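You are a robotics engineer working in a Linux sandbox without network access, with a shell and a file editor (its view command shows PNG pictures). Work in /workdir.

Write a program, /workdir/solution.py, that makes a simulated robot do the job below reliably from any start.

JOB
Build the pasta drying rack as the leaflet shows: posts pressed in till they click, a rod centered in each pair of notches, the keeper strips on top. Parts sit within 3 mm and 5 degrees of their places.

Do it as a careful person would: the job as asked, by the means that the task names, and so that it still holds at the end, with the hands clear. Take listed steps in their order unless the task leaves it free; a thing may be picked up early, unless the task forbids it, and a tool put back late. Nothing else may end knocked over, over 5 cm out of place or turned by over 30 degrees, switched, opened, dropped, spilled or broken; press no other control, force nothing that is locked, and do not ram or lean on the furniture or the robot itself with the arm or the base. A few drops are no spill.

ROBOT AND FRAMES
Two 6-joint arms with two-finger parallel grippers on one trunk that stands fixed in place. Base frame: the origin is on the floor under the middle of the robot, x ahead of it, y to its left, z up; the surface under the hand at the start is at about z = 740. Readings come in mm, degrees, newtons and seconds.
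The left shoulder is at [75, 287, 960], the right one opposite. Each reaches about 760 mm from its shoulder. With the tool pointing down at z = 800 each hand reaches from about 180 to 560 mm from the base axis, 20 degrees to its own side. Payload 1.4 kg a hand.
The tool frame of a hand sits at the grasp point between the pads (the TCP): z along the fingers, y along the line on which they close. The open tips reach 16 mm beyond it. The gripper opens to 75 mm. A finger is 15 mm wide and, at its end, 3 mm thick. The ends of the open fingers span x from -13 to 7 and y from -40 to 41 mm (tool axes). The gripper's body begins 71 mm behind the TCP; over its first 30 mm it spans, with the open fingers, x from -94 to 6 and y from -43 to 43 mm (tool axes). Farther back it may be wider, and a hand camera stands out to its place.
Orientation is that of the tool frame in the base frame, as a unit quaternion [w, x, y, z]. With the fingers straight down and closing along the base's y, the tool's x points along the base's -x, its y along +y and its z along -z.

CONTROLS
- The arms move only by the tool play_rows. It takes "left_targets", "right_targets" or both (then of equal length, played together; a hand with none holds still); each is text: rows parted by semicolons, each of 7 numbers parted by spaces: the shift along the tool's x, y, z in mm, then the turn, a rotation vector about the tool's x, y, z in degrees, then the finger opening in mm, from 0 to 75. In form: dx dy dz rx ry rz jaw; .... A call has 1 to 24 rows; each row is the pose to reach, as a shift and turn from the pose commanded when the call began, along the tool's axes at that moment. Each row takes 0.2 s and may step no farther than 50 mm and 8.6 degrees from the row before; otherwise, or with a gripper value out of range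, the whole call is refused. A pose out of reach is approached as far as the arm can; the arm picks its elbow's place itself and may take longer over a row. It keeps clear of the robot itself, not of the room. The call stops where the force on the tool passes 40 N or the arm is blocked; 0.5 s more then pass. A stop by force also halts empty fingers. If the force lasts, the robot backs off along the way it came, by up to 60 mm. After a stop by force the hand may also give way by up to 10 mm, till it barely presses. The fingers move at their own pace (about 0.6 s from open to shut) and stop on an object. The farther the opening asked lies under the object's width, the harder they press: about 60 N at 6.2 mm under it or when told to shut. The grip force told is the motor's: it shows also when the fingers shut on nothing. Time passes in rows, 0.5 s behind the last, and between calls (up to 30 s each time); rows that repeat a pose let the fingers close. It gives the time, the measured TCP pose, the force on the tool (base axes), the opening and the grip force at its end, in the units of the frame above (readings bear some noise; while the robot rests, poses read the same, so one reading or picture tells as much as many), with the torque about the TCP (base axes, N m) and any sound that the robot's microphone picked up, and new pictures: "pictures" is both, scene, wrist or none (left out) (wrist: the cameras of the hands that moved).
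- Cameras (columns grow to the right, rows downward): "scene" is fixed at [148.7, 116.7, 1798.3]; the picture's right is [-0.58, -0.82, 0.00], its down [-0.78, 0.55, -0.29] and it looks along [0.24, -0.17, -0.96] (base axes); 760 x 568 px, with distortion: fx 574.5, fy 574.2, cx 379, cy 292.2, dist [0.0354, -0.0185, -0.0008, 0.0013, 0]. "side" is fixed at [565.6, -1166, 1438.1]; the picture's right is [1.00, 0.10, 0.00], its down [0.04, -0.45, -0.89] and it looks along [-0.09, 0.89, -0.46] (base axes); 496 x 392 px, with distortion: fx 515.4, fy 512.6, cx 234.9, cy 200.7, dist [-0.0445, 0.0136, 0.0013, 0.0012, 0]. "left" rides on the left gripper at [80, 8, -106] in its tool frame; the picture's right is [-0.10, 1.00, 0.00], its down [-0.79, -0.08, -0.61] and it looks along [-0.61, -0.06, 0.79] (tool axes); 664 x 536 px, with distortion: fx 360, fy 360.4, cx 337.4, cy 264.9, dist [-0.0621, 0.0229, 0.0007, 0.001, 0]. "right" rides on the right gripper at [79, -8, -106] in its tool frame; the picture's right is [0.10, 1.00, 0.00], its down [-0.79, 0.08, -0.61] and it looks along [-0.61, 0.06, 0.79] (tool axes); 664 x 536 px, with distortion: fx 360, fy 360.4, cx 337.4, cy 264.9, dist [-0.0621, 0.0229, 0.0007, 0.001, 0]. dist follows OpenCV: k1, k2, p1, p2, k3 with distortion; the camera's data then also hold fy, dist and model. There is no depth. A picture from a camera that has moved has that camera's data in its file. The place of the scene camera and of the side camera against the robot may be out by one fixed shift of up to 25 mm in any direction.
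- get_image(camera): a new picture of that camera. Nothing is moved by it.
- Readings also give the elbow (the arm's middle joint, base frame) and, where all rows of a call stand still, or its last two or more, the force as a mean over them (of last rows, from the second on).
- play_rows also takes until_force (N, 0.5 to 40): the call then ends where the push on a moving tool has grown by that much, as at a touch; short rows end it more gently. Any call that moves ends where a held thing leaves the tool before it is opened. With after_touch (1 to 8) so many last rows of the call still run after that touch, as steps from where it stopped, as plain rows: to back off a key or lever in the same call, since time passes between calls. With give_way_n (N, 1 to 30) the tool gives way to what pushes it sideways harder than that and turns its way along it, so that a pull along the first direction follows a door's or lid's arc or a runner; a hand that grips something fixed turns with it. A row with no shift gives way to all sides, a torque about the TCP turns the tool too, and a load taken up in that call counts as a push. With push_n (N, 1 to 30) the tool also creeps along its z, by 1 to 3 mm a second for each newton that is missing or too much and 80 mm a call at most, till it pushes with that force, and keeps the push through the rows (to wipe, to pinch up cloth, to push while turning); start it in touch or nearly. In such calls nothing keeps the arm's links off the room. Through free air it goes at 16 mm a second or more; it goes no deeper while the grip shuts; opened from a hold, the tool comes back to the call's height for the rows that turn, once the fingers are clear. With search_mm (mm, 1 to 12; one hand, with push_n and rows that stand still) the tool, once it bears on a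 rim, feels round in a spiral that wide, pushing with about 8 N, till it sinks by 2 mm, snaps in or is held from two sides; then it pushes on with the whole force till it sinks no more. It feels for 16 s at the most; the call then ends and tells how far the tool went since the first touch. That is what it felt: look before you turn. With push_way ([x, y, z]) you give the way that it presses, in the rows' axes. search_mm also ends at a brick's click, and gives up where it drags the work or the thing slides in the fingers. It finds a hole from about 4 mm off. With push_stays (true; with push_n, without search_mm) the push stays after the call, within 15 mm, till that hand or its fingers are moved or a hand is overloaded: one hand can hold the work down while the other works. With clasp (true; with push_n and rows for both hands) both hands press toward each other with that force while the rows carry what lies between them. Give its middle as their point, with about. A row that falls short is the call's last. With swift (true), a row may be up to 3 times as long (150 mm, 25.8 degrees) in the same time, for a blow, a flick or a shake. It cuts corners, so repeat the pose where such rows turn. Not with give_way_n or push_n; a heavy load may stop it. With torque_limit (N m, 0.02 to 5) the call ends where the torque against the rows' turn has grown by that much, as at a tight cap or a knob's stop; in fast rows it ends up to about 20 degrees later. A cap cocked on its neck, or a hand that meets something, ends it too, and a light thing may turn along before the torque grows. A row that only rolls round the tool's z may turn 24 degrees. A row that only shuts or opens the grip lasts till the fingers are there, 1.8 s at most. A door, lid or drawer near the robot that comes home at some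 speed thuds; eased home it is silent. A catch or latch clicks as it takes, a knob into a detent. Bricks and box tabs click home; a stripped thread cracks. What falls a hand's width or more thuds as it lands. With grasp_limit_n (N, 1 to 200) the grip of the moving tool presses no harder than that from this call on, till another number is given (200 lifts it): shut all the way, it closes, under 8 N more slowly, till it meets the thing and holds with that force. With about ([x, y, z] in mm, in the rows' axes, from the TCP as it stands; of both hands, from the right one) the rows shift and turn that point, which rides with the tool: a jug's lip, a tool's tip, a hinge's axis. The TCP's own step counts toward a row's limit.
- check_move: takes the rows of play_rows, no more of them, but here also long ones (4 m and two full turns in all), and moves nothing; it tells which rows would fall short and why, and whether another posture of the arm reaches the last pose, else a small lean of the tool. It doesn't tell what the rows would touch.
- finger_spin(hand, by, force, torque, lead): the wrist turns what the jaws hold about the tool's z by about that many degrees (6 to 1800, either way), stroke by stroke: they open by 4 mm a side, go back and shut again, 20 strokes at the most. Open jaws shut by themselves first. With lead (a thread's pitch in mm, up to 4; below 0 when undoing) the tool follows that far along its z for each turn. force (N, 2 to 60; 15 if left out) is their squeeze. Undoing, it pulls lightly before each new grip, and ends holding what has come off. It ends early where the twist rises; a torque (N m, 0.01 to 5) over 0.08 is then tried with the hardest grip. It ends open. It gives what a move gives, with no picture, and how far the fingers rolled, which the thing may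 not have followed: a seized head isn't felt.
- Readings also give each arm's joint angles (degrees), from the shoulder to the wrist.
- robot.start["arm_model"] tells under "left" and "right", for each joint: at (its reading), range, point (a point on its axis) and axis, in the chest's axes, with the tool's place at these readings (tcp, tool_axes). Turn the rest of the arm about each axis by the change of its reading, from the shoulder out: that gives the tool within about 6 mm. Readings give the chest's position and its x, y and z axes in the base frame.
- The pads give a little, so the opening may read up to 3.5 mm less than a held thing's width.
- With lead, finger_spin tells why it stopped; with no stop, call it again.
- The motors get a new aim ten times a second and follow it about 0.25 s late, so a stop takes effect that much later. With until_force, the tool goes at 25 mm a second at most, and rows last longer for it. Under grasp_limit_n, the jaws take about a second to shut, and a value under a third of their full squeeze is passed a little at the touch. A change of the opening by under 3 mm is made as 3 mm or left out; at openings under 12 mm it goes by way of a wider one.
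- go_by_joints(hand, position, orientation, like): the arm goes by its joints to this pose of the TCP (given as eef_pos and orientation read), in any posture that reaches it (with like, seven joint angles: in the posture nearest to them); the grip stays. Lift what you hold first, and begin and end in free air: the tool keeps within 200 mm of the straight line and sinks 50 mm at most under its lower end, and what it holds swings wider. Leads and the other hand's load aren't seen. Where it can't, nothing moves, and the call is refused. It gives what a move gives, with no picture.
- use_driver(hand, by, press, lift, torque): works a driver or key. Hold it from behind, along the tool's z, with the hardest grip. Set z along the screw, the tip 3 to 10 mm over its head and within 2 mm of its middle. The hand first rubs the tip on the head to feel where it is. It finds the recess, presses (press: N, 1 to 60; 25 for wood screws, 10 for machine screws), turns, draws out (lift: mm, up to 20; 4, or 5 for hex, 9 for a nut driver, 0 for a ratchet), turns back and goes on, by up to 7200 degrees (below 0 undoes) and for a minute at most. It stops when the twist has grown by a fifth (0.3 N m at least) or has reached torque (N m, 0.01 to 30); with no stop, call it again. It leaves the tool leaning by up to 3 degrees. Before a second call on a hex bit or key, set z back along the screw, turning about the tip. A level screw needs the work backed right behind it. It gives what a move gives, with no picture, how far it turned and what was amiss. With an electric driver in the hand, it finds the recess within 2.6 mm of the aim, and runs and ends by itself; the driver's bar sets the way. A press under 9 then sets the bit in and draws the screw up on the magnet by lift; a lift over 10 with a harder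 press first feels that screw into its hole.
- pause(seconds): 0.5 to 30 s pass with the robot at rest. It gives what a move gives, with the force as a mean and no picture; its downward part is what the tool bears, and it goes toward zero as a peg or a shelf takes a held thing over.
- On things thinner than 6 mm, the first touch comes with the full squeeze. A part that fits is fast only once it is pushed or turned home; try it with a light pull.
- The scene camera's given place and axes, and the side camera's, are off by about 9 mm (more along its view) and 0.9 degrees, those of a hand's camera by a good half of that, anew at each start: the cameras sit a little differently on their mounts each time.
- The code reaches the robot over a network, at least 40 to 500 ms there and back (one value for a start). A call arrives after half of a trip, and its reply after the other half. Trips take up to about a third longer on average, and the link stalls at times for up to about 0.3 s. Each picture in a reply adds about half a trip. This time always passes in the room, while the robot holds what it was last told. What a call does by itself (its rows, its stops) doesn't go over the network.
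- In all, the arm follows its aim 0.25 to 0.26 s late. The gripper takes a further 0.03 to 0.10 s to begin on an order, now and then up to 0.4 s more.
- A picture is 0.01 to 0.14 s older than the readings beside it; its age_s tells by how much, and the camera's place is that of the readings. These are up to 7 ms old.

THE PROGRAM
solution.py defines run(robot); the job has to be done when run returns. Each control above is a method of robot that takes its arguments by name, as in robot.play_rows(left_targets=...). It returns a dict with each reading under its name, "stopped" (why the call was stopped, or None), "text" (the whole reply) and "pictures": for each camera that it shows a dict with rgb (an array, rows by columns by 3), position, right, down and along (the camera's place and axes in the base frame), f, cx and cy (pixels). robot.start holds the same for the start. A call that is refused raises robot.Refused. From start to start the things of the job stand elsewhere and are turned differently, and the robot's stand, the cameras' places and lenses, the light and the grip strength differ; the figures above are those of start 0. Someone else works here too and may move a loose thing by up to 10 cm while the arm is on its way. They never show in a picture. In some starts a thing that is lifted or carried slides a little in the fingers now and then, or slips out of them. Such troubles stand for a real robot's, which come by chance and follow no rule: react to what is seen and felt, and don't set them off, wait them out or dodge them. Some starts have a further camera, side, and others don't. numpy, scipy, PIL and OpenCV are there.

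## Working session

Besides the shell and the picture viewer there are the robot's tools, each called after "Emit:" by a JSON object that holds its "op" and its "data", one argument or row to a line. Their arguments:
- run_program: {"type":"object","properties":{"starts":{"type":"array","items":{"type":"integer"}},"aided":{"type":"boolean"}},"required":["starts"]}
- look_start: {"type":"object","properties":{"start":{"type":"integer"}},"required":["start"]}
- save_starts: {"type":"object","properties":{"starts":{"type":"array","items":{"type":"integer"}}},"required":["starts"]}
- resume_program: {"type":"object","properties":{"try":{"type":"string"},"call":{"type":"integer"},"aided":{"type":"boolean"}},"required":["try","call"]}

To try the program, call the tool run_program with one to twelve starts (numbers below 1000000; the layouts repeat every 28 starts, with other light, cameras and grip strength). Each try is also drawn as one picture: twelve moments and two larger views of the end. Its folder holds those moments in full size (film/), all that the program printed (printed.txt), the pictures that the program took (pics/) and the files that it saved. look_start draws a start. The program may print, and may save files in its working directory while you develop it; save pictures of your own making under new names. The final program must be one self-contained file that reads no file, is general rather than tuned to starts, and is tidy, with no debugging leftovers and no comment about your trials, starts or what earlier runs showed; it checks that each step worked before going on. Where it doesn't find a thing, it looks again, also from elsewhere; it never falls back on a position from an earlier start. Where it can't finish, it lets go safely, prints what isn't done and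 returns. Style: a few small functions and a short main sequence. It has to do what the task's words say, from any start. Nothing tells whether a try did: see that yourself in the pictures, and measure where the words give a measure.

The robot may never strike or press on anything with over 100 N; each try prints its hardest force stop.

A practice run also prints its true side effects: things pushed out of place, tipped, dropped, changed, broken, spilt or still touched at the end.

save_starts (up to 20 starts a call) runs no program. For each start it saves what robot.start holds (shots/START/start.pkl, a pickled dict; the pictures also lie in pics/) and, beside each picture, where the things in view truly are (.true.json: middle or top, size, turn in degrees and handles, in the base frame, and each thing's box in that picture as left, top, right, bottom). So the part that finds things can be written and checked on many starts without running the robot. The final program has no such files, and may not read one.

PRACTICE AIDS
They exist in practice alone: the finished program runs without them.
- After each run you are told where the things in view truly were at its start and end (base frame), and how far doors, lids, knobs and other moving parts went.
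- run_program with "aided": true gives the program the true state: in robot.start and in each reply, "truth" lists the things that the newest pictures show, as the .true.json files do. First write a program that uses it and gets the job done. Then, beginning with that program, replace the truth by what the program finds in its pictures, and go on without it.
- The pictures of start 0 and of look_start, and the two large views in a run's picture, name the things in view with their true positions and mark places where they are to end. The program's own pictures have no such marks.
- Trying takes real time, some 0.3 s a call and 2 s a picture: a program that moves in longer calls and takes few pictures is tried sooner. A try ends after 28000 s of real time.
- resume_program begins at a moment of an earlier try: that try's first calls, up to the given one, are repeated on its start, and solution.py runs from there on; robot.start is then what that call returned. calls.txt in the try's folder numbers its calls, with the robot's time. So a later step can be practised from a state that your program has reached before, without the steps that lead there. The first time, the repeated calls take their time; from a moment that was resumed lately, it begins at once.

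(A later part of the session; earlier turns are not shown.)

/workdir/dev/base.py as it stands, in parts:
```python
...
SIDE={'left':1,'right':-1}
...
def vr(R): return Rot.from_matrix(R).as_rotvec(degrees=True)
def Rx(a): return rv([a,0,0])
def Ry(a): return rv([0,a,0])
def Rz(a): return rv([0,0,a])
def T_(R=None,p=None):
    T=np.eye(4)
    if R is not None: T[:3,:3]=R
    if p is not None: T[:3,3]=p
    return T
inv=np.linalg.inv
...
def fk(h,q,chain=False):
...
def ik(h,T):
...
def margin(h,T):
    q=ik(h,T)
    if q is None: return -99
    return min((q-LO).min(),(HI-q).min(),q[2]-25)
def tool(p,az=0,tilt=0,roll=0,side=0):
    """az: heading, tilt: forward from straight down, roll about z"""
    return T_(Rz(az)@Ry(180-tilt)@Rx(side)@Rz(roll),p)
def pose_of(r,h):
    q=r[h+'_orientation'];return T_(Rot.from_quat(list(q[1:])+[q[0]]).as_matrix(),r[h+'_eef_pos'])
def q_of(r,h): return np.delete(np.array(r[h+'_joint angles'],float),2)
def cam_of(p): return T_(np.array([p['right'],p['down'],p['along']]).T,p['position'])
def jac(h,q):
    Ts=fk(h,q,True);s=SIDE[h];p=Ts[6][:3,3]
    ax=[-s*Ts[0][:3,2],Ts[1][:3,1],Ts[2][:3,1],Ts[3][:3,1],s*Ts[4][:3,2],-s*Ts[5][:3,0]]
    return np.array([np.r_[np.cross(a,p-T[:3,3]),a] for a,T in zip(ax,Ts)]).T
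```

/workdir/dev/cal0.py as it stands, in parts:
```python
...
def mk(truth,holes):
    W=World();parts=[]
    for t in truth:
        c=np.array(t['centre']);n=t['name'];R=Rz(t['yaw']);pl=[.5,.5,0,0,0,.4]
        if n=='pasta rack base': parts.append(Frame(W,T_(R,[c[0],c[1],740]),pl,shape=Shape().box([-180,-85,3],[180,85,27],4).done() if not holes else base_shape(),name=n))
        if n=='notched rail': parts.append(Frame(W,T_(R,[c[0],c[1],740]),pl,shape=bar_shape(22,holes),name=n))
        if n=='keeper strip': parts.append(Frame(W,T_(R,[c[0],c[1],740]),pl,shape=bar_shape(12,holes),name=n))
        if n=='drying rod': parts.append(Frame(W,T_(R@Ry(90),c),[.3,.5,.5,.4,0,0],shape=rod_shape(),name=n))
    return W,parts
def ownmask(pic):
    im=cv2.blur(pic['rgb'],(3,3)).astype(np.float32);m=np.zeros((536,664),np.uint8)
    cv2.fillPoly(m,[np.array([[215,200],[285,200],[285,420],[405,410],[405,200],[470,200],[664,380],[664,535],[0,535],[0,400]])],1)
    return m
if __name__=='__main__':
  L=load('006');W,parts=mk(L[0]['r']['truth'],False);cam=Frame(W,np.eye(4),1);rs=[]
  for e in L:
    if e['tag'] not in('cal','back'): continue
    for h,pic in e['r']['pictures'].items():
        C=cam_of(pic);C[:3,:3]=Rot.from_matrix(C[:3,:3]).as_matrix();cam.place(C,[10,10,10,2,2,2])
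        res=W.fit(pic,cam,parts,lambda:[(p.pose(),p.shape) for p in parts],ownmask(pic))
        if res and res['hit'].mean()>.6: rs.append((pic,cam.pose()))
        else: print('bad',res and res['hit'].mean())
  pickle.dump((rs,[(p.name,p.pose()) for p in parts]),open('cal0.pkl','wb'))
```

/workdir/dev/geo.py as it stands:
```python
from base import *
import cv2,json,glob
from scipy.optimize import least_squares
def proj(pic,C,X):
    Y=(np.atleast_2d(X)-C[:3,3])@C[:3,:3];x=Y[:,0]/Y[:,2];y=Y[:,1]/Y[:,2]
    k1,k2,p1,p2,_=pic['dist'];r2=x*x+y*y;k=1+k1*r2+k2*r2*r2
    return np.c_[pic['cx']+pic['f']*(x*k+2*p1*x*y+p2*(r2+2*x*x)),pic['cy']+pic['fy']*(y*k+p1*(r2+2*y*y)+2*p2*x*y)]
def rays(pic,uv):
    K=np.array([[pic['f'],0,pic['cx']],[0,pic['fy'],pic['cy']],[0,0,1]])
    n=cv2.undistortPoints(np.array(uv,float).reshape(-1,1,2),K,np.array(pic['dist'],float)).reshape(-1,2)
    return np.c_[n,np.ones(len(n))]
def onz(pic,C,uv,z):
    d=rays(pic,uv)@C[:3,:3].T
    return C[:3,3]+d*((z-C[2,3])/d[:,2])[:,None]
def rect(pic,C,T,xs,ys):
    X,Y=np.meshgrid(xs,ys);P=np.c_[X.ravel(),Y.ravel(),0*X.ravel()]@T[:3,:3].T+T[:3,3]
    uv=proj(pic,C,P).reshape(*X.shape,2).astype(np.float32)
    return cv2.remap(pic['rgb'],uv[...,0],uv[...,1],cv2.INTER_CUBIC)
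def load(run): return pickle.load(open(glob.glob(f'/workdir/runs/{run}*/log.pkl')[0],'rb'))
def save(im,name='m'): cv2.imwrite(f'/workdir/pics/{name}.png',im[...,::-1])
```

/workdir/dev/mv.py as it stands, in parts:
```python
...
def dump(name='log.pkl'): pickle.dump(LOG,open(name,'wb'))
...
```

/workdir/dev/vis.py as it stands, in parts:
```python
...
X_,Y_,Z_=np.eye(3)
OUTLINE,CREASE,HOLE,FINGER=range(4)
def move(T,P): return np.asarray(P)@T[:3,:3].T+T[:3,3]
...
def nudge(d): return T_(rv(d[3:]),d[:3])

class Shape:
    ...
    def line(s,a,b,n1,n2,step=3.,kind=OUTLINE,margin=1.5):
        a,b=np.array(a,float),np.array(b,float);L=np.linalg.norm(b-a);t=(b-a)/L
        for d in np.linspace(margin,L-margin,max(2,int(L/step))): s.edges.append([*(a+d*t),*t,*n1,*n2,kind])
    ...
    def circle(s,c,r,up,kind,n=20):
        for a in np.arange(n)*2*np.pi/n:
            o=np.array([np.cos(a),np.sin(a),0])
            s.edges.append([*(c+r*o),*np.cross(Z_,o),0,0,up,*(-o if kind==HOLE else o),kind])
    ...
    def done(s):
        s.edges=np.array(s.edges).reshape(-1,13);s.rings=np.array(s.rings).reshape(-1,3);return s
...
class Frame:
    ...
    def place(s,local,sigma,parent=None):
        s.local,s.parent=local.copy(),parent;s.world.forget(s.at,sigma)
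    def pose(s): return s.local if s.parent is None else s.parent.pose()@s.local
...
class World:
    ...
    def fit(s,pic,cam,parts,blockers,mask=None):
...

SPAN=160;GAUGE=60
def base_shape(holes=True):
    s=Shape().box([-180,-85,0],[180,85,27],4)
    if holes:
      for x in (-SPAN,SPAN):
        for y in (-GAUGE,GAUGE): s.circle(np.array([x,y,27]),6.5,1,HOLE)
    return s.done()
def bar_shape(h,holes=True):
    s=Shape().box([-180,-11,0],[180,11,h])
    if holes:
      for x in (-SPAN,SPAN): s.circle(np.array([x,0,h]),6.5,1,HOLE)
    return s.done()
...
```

View /workdir/pics/m.png

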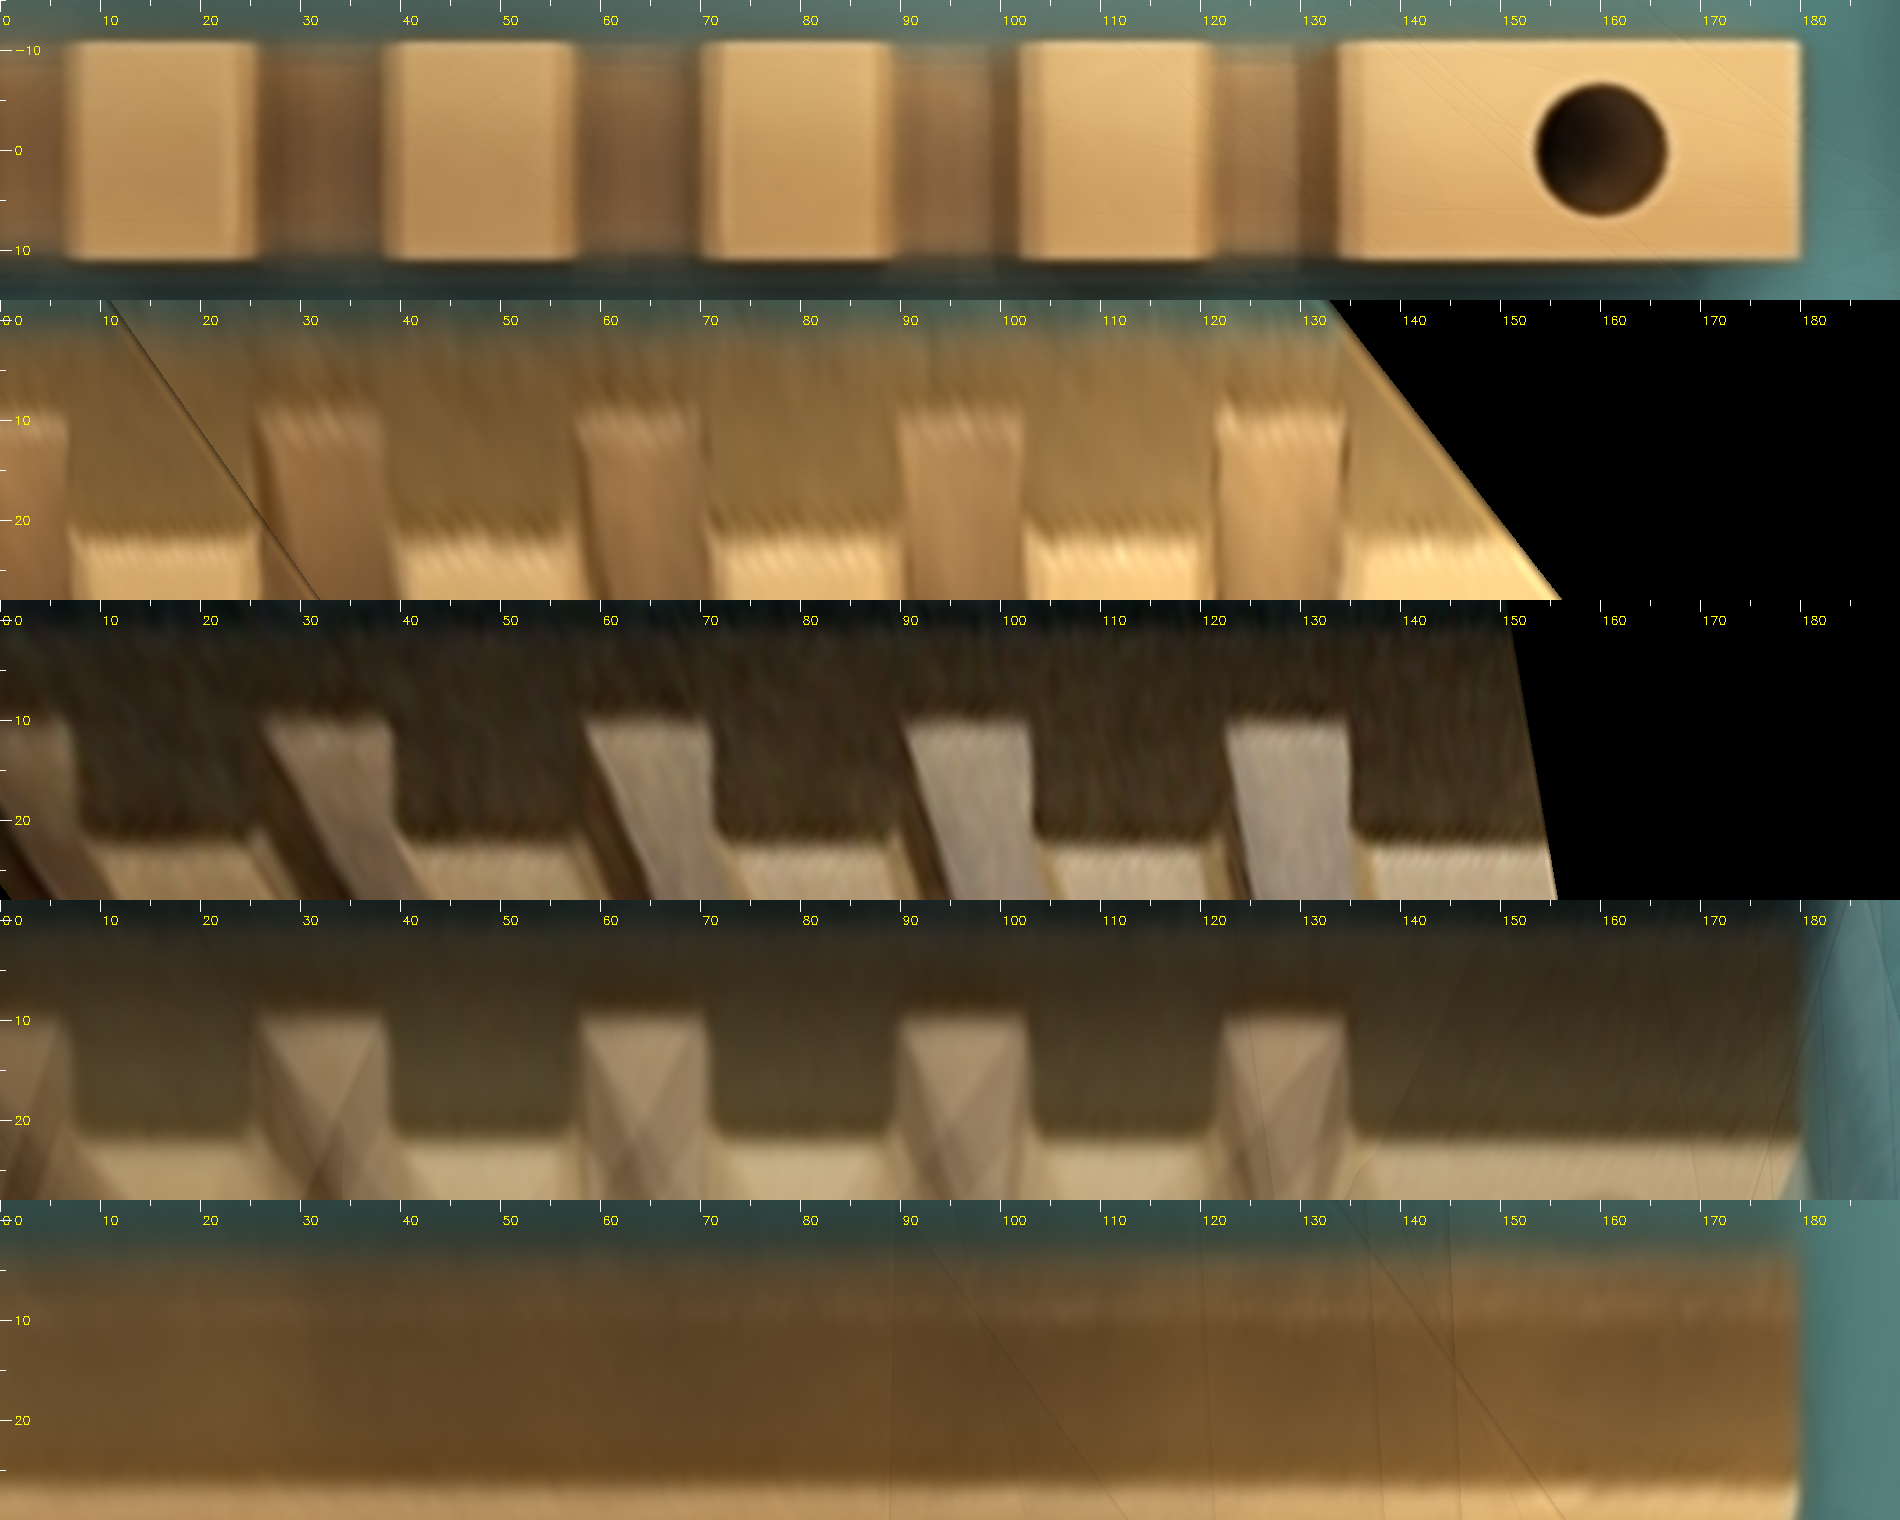

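```bash
cd /workdir/dev && python3 - <<'E'
s=open('vis.py').read()
s=s.replace("GAUGE=60","GAUGE=62").replace("[-180,-85,0],[180,85,27]","[-180,-85,3],[180,85,26.7]").replace("np.array([x,y,27]),6.5","np.array([x,y,26.7]),6.25")
s+='''
def rail_shape():
    s=Shape();cuts=[-180]+[32*k+e*6.5 for k in range(-4,5) for e in (-1,1)]+[180]
    for e in (-1,1):
        s.line([-180,11*e,0],[180,11*e,0],-Z_,e*Y_)
        for z,n in ((0,-Z_),(22,Z_)): s.line([180*e,-11,z],[180*e,11,z],n,e*X_,2)
        for f in (-1,1): s.line([180*e,11*f,0],[180*e,11*f,22],e*X_,f*Y_,2)
        s.circle(np.array([SPAN*e,0,22]),6.55,1,HOLE);s.circle(np.array([SPAN*e,0,0]),6.55,-1,HOLE)
        for i,(a,b) in enumerate(zip(cuts,cuts[1:])):
            z=10 if i%2 else 22
            s.line([a,11*e,z],[b,11*e,z],Z_,e*Y_,margin=3)
            if i%2:
                for x,n in ((a,X_),(b,-X_)): s.line([x,11*e,10],[x,11*e,20],n,e*Y_)
    s.solids=[(np.array([a,-11,10]),np.array([b,11,22]),False) for a,b in zip(cuts[::2],cuts[1::2])]+[(np.array([-180,-11,0]),np.array([180,11,10]),False)]
    return s.done()
'''
open('vis.py','w').write(s)
s=open('cal0.py').read()
s=s.replace("shape=bar_shape(22,holes)","shape=rail_shape()")
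s=s[:s.index("if __name__")]+'''if __name__=='__main__':
  import sys
  L=load(sys.argv[1]);W,parts=mk(L[0]['r']['truth'],True);cam=Frame(W,np.eye(4),1)
  for rep in range(2):
   rs=[]
   for i,e in enumerate(L):
    if e['tag'] not in('cal','back') or (rep==0 and i%4): continue
    for h,pic in e['r']['pictures'].items():
        C=cam_of(pic);C[:3,:3]=Rot.from_matrix(C[:3,:3]).as_matrix();cam.place(C,[10,10,10,2,2,2])
        res=W.fit(pic,cam,parts,lambda:[(p.pose(),p.shape) for p in parts],ownmask(pic))
        if res and res['hit'].mean()>.6: rs.append(dict(h=h,C0=C,C=cam.pose(),P=W.P[np.ix_(cam.at,cam.at)],q=q_of(e['r'],h),qc=ik(h,e['cmd'][h]),qprev=q_of(L[i-1]['r'],h),T=pose_of(e['r'],h),tag=e['tag']))
        else: print('bad',res and res['hit'].mean())
  pickle.dump(rs,open('arm%s.pkl'%sys.argv[1],'wb'))
'''
open('cal0.py','w').write(s)
E
python3 cal0.py 006; cat > t.py <<'E'
from vis import *
import sys
from scipy.optimize import least_squares
rs=pickle.load(open('arm%s.pkl'%sys.argv[1],'rb'))
def grav(h,q):
    Ts=fk(h,q,True);J=jac(h,q)
    coms=[(1,move(Ts[1],[0,0,130]),1.2),(2,move(Ts[2],[120,0,50]),.9),(3,move(Ts[3],[60,0,30]),.4),(4,move(Ts[4],[20,0,0]),.35),(5,move(Ts[5],[75,0,-5]),.7)]
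    return np.array([sum(np.cross(c-Ts[j][:3,3],[0,0,-9.81*m])@J[3:,j]/1000 for k,c,m in coms if k>=j) for j in range(6)])
for h in SIDE:
    R=[r for r in rs if r['h']==h]
    if not R: continue
    D=np.mean([inv(r['T'])@r['C0'] for r in R],0);D[:3,:3]=Rot.from_matrix(D[:3,:3]).as_matrix()
    for r in R: r['qq']=ik(h,r['C0']@inv(D));r['g']=grav(h,r['qq']);r['dir']=np.clip((r['qc']-r['qq'])/[.2,.6,.4,.5,.4,.3],-1,1)
    def res(x,mode,raw=False):
        o=[]
        for r in R:
            dq=x[:6]+x[12:18]*r['g']*(mode>0)+x[18:24]*r['dir']*(mode>1)+x[24:30]*(r['qq']-[0,30,90,30,90,0])/57*(mode>2)+x[30:36]*np.tanh(r['g']/.05)*(mode>3)
            T=fk(h,r['qq']+dq);C=T@nudge(x[6:12])@D
            if raw:
                o.append(ik(h,r['C']@inv(D)@inv(nudge(x[6:12])))-r['qq']-dq if raw==2 else np.r_[move(r['C']@inv(C),T[:3,3])-T[:3,3],vr(r['C'][:3,:3]@C[:3,:3].T)])
            else:
                E=inv(C)@r['C'];o.append(np.r_[E[:3,3],vr(E[:3,:3])*4])
        return np.array(o) if raw else np.r_[np.ravel(o),x*.03]
    for mode in range(5):
        x=least_squares(res,np.zeros(36),args=(mode,)).x
        print(h,mode,'rms',res(x,mode,1).std(0),'jt',res(x,mode,2).std(0))
        if mode in(1,4): print(x.reshape(-1,6))
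    for i,r in enumerate(R[:-1]):
        if r['tag']=='back' and R[i+1]['tag']=='back':
            f=lambda r:ik(h,r['C']@inv(D)@inv(nudge(x[6:12])))-r['qq']
            print((f(R[i+1])-f(r))*np.sign(R[i+1]['dir']-r['dir']),r['g'])
E
python3 t.py 006
```

```text
left 0 rms [2.44 2.88 3.72 0.16 0.23 0.16] jt [0.45 0.96 2.14 1.26 0.26 0.47]
left 1 rms [1.7  2.64 2.87 0.28 0.24 0.16] jt [0.44 0.98 1.77 1.1  0.27 0.42]
[[ -1.13   3.11 -21.42   6.93   0.29  -1.45]
 [  2.45  -2.34  10.11   0.23   0.15   3.18]
 [ -0.    -0.02   3.31  -1.61  -0.47  -7.86]
 [  0.     0.     0.     0.     0.     0.  ]
 [  0.     0.     0.     0.     0.     0.  ]
 [  0.     0.     0.     0.     0.     0.  ]]
left 2 rms [1.64 2.4  2.79 0.28 0.23 0.15] jt [0.39 0.95 1.73 1.08 0.26 0.43]
left 3 rms [1.62 1.46 2.15 0.31 0.33 0.18] jt [0.31 0.69 1.29 0.96 0.2  0.41]
left 4 rms [1.54 1.44 2.16 0.31 0.32 0.18] jt [0.3  0.69 1.29 0.96 0.2  0.42]
[[ -0.63   9.26 -10.61   7.98   0.37  -1.35]
 [  0.71  -2.32   8.04   0.3   -0.57   3.25]
 [  0.    -1.7    3.26  -3.89 -20.37   3.26]
 [ -0.16  -0.07  -0.    -0.03  -0.03  -0.09]
 [ -0.87  12.4    2.29  -0.57 -10.72   0.04]
 [  0.     9.27 -10.61   0.41   0.15  -0.5 ]]
[-0.33  0.    0.1  -0.12 -0.02 -0.07] [ 0.    5.27  4.99  0.34  0.21 -0.01]
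[-0.28 -0.12 -0.02 -0.06 -0.19 -0.07] [ 0.    7.69  5.03  0.38 -0.02  0.  ]
[-0.34 -0.13  0.08 -0.06 -0.06 -0.06] [ 0.    8.41  4.79  0.07  0.2  -0.01]
[-0.36 -0.11  0.04 -0.08 -0.17 -0.06] [ 0.    6.37  5.23  0.53  0.08 -0.01]
[-0.37 -0.01 -0.19 -0.24 -0.06 -0.16] [ 0.    6.04  5.04  0.33 -0.26  0.02]
[-0.33 -0.08  0.   -0.05 -0.06 -0.11] [ 0.    7.12  5.2   0.5   0.17 -0.01]
right 0 rms [0.81 1.69 0.74 0.26 0.15 0.16] jt [0.27 0.57 1.04 0.68 0.25 0.2 ]
right 1 rms [0.81 1.67 0.78 0.22 0.16 0.16] jt [0.26 0.56 1.04 0.69 0.23 0.2 ]
[[-2.42  0.12 -3.04  2.06 -4.45  0.88]
 [-2.16  1.34  8.93  0.06 -0.19 -0.07]
 [ 0.    0.06  0.58 -0.13  0.71  3.41]
 [ 0.    0.    0.    0.    0.    0.  ]
 [ 0.    0.    0.    0.    0.    0.  ]
 [ 0.    0.    0.    0.    0.    0.  ]]
right 2 rms [0.71 1.61 0.76 0.23 0.16 0.12] jt [0.26 0.56 1.03 0.67 0.23 0.2 ]
right 3 rms [0.99 1.38 0.78 0.2  0.15 0.11] jt [0.24 0.53 0.98 0.63 0.2  0.21]
right 4 rms [0.97 1.38 0.76 0.19 0.15 0.11] jt [0.24 0.53 0.98 0.63 0.2  0.21]
[[-1.88  1.24 -1.16  0.39 -4.54  0.61]
 [-2.33  1.28  6.61  0.07 -0.19 -0.45]
 [ 0.   -0.25  0.56 -0.13  3.07  2.82]
 [-0.13  0.59  0.23  0.18 -0.02 -0.61]
 [-0.83  1.86  0.11  0.13  1.61  0.07]
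 [-0.    1.11 -1.16  0.97  0.16 -0.38]]
[-0.31 -0.   -0.   -0.   -0.04 -0.  ] [0.   8.91 5.07 0.38 0.1  0.  ]
[-0.3   0.   -0.    0.   -0.02 -0.  ] [ 0.    9.08  4.98  0.29  0.2  -0.01]
[-0.33 -0.   -0.   -0.06 -0.05 -0.  ] [ 0.    7.65  5.22  0.72  0.1  -0.01]
[-0.26  0.   -0.    0.   -0.1  -0.  ] [ 0.    8.36  5.06  0.38  0.25 -0.02]
[-0.28  0.   -0.    0.   -0.1   0.  ] [ 0.   10.94  5.11  0.42  0.24 -0.01]
[-0.31  0.   -0.    0.   -0.03 -0.  ] [ 0.   10.02  5.16  0.44  0.2  -0.01]
```

```bash
cd /workdir/dev && cat > t2.py <<'E'
from vis import *
import sys
from scipy.optimize import least_squares
rs=pickle.load(open('arm%s.pkl'%sys.argv[1],'rb'))
exec(open('t.py').read().split('rs=pickle')[1].split('\n',1)[1].split('for h in SIDE')[0])
def fk2(h,q,e):
    s=SIDE[h];N=[nudge(x) for x in e.reshape(5,6)]
    return T_(None,[60,300*s,960])@N[0]@T_(Rz(-s*q[0]))@T_(Ry(q[1]),[20,0,0])@N[1]@T_(Ry(q[2]-90),[0,0,264])@N[2]@T_(Ry(q[3]),[245,0,60])@N[3]@T_(Rz(s*(q[4]-90)),[74,0,0])@N[4]@T_(Rx(-s*q[5]))@T_(Ry(90),[166.3,0,-44])
for h in SIDE:
    R=[r for r in rs if r['h']==h]
    if not R: continue
    D=np.mean([inv(r['T'])@r['C0'] for r in R],0);D[:3,:3]=Rot.from_matrix(D[:3,:3]).as_matrix()
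    for r in R: r['qq']=ik(h,r['C0']@inv(D));r['g']=grav(h,r['qq']);r['dir']=np.clip((r['qc']-r['qq'])/[.2,.6,.4,.5,.4,.3],-1,1)
    print('vision sd',np.median([np.sqrt(np.diag(r['P'])) for r in R],0))
    def res(y,idx,raw=False):
        o=[];x=np.zeros(72);x[idx]=y
        for r in R:
            dq=x[:6]+x[12:18]*r['g']+x[18:24]*r['dir']+x[24:30]*(r['qq']-[0,30,90,30,90,0])/57+x[30:36]*np.tanh(r['g']/.02)
            T=fk2(h,r['qq']+dq,x[36:66]);C=T@nudge(x[6:12])@D
            if raw: o.append(np.r_[move(r['C']@inv(C),T[:3,3])-T[:3,3],vr(r['C'][:3,:3]@C[:3,:3].T)])
            else:
                E=inv(C)@r['C'];o.append(np.r_[E[:3,3],vr(E[:3,:3])*4])
        return np.array(o) if raw else np.r_[np.ravel(o),y*.05]
    idx=list(range(12))+[18]
    y=least_squares(res,np.zeros(len(idx)),args=(idx,)).x
    for it in range(9):
        # linearised greedy selection
        full=list(range(66));x=np.zeros(66);x[idx]=y;r0=res(x,full);J=np.array([(res(x+1e-3*e,full)-r0)/1e-3 for e in np.eye(66)]).T
        c=[(np.linalg.lstsq(J[:,idx+[k]],-r0)[1].sum(),k) for k in range(66) if k not in idx];c.sort()
        idx.append(c[0][1]);y=least_squares(res,np.r_[y,0],args=(idx,)).x
        print(h,[(round(a),k) for a,k in c[:3]],res(y,idx,1).std(0))
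    print(dict(zip(idx,np.round(y,2).tolist())))
E
python3 t2.py 006
```

```text
vision sd [0.44 0.46 0.21 0.06 0.05 0.05]
left [(181, 36), (523, 56), (523, 62)] [1.14 0.82 1.21 0.21 0.21 0.13]
left [(106, 39), (114, 40), (122, 61)] [0.82 0.7  0.62 0.21 0.15 0.09]
left [(74, 40), (79, 16), (79, 28)] [0.75 0.69 0.59 0.08 0.14 0.09]
left [(61, 38), (63, 15), (65, 26)] [0.57 0.64 0.6  0.08 0.14 0.09]
left [(52, 15), (53, 27), (55, 26)] [0.46 0.59 0.58 0.09 0.1  0.09]
left [(48, 19), (49, 22), (50, 37)] [0.47 0.6  0.41 0.1  0.09 0.09]
left [(44, 44), (44, 13), (45, 25)] [0.43 0.61 0.33 0.1  0.1  0.09]
left [(41, 22), (42, 23), (42, 21)] [0.42 0.59 0.32 0.08 0.1  0.09]
left [(39, 21), (39, 23), (40, 13)] [0.4  0.59 0.33 0.08 0.09 0.09]
{0: -0.1, 1: 0.62, 2: 0.22, 3: 4.31, 4: -0.31, 5: -0.91, 6: 2.92, 7: -2.19, 8: -0.04, 9: 0.33, 10: -0.06, 11: 2.59, 18: -0.18, 36: 17.07, 39: 0.57, 40: -0.75, 38: -4.87, 15: 0.28, 19: -0.07, 44: 1.66, 22: -0.07, 21: -0.05}
vision sd [0.41 0.47 0.22 0.07 0.06 0.04]
right [(205, 36), (216, 43), (216, 49)] [0.9  0.97 1.22 0.19 0.12 0.12]
right [(84, 37), (120, 62), (120, 56)] [0.44 0.65 0.92 0.09 0.16 0.11]
right [(64, 39), (70, 13), (70, 25)] [0.48 0.68 0.61 0.09 0.12 0.11]
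right [(51, 13), (51, 25), (56, 44)] [0.45 0.62 0.43 0.07 0.11 0.11]
right [(48, 24), (48, 47), (49, 53)] [0.42 0.61 0.43 0.07 0.11 0.1 ]
right [(46, 47), (46, 53), (47, 29)] [0.41 0.6  0.43 0.07 0.1  0.1 ]
right [(45, 29), (45, 51), (45, 15)] [0.42 0.6  0.43 0.06 0.1  0.1 ]
right [(44, 53), (44, 35), (44, 17)] [0.41 0.59 0.43 0.06 0.1  0.1 ]
right [(43, 62), (43, 56), (43, 35)] [0.42 0.59 0.43 0.06 0.1  0.1 ]
{0: -0.59, 1: -0.79, 2: 0.97, 3: 1.41, 4: -4.62, 5: 1.64, 6: -2.49, 7: 1.41, 8: 8.97, 9: -0.11, 10: -0.29, 11: 0.56, 18: -0.14, 36: 7.45, 37: -8.95, 39: -0.62, 13: 0.05, 24: -0.36, 47: -0.15, 29: 0.07, 53: -0.17, 62: 1.53}
```

```bash
cd /workdir/dev && cat > t.py <<'E'
from base import *
import json,glob
def best(h,c,yaw,tilts,offs,z=1020):
    b=(-99,)
    for flip in (0,180):
        for t in tilts:
            for o in offs:
                T=tool(np.r_[c,z]+Rz(yaw+flip)@[o,0,0],yaw+flip,t)
                m=margin(h,T)
                if m>b[0]: b=(round(m),flip,t,o)
    return b
for tl,offs in (([-25,-15,0,15,25,35,40],[-60,0,60]),([-25,0,25,40,50],[-110,-60,0,60,110])):
  print(tl,offs)
  for yaw in (90,75,60,45):
    print(' yaw',yaw,end=': ')
    for y in (-100,-50,0,50,100,150,200):
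        ok=[x for x in range(300,700,10) if best('right',[x,y],yaw,tl,offs)[0]>3]
        print(y,ok[-1] if ok else None,end=' | ')
    print()
# table and leaflet
from geo import *
for s in (0,18,13):
    d=pickle.load(open(f'../shots/{s}/start.pkl','rb'));p=d['pictures']['scene'];C=cam_of(p)
    im=rect(p,C,T_(Rz(90)@Rx(180),[0,0,740]),np.arange(900,-700,-2.5),np.arange(1100,0,-2.5))
    for x in range(0,1100,100): cv2.line(im,(0,int((1100-x)/2.5)),(640,int((1100-x)/2.5)),(255,255,0),1);cv2.putText(im,str(x),(0,int((1100-x)/2.5)),0,.4,(255,255,255))
    for y in range(-600,900,200): cv2.line(im,(int((900-y)/2.5),0),(int((900-y)/2.5),440),(255,255,0),1);cv2.putText(im,str(y),(int((900-y)/2.5),10),0,.4,(255,255,255))
    out=im if s==0 else np.hstack([out,im])
save(out)
E
python3 t.py
```

```text
[-25, -15, 0, 15, 25, 35, 40] [-60, 0, 60]
 yaw 90: -100 490 | -50 490 | 0 490 | 50 470 | 100 450 | 150 420 | 200 380 | 
 yaw 75: -100 550 | -50 550 | 0 540 | 50 520 | 100 500 | 150 460 | 200 420 | 
 yaw 60: -100 600 | -50 590 | 0 580 | 50 560 | 100 530 | 150 490 | 200 440 | 
 yaw 45: -100 630 | -50 620 | 0 600 | 50 580 | 100 550 | 150 500 | 200 440 | 
[-25, 0, 25, 40, 50] [-110, -60, 0, 60, 110]
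 yaw 90: -100 510 | -50 510 | 0 510 | 50 510 | 100 500 | 150 490 | 200 460 | 
 yaw 75: -100 580 | -50 590 | 0 590 | 50 590 | 100 570 | 150 550 | 200 530 | 
 yaw 60: -100 660 | -50 660 | 0 650 | 50 640 | 100 630 | 150 600 | 200 570 | 
 yaw 45: -100 690 | -50 690 | 0 690 | 50 680 | 100 660 | 150 630 | 200 590 | 
```

View /workdir/pics/m.png

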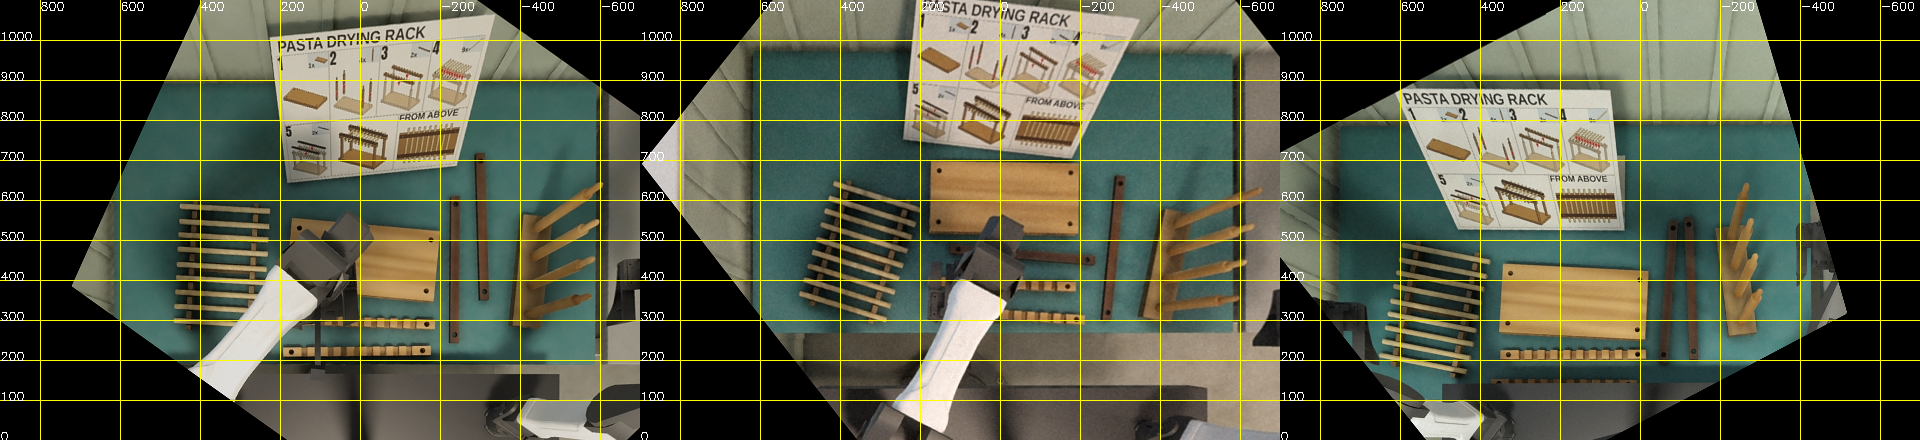

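```bash
cd /workdir/dev && cat > t.py <<'E'
from geo import *
L=load('006')
J=[(h,e['r'][h+'_gripper_width'],e['r']['pictures'][h]) for e in L if e['tag']=='jaw' for h in e['r']['pictures']]
print([(h,w) for h,w,p in J])
def z(im,x,y,w,h,s):
    o=cv2.resize((255*(im[y:y+h,x:x+w]/255.)**.6).astype(np.uint8),None,fx=s,fy=s,interpolation=cv2.INTER_CUBIC)
    for u in range(x,x+w):
        if u%20==0: o[:8,int((u-x+.5)*s)]=255;cv2.putText(o,str(u),(int((u-x+.5)*s),20),0,.4,(255,0,0))
    for v in range(y,y+h):
        if v%20==0: o[int((v-y+.5)*s),:8]=255;cv2.putText(o,str(v),(10,int((v-y+.5)*s)),0,.4,(255,0,0))
    return o
lk=[e['r']['pictures']['left']['rgb'] for e in L if e['tag']=='look']
save(np.hstack([z(J[6][2]['rgb'],160,210,90,120,6),z(J[6][2]['rgb'],415,225,90,120,6),z(lk[0],290,220,180,240,3)]))
E
python3 t.py
```

```text
[('left', 75.0), ('left', 54.9), ('left', 35.1), ('left', 15.0), ('left', 0.0), ('left', 74.7), ('right', 75.0), ('right', 54.9), ('right', 35.1), ('right', 15.0), ('right', 0.0), ('right', 75.0)]
```

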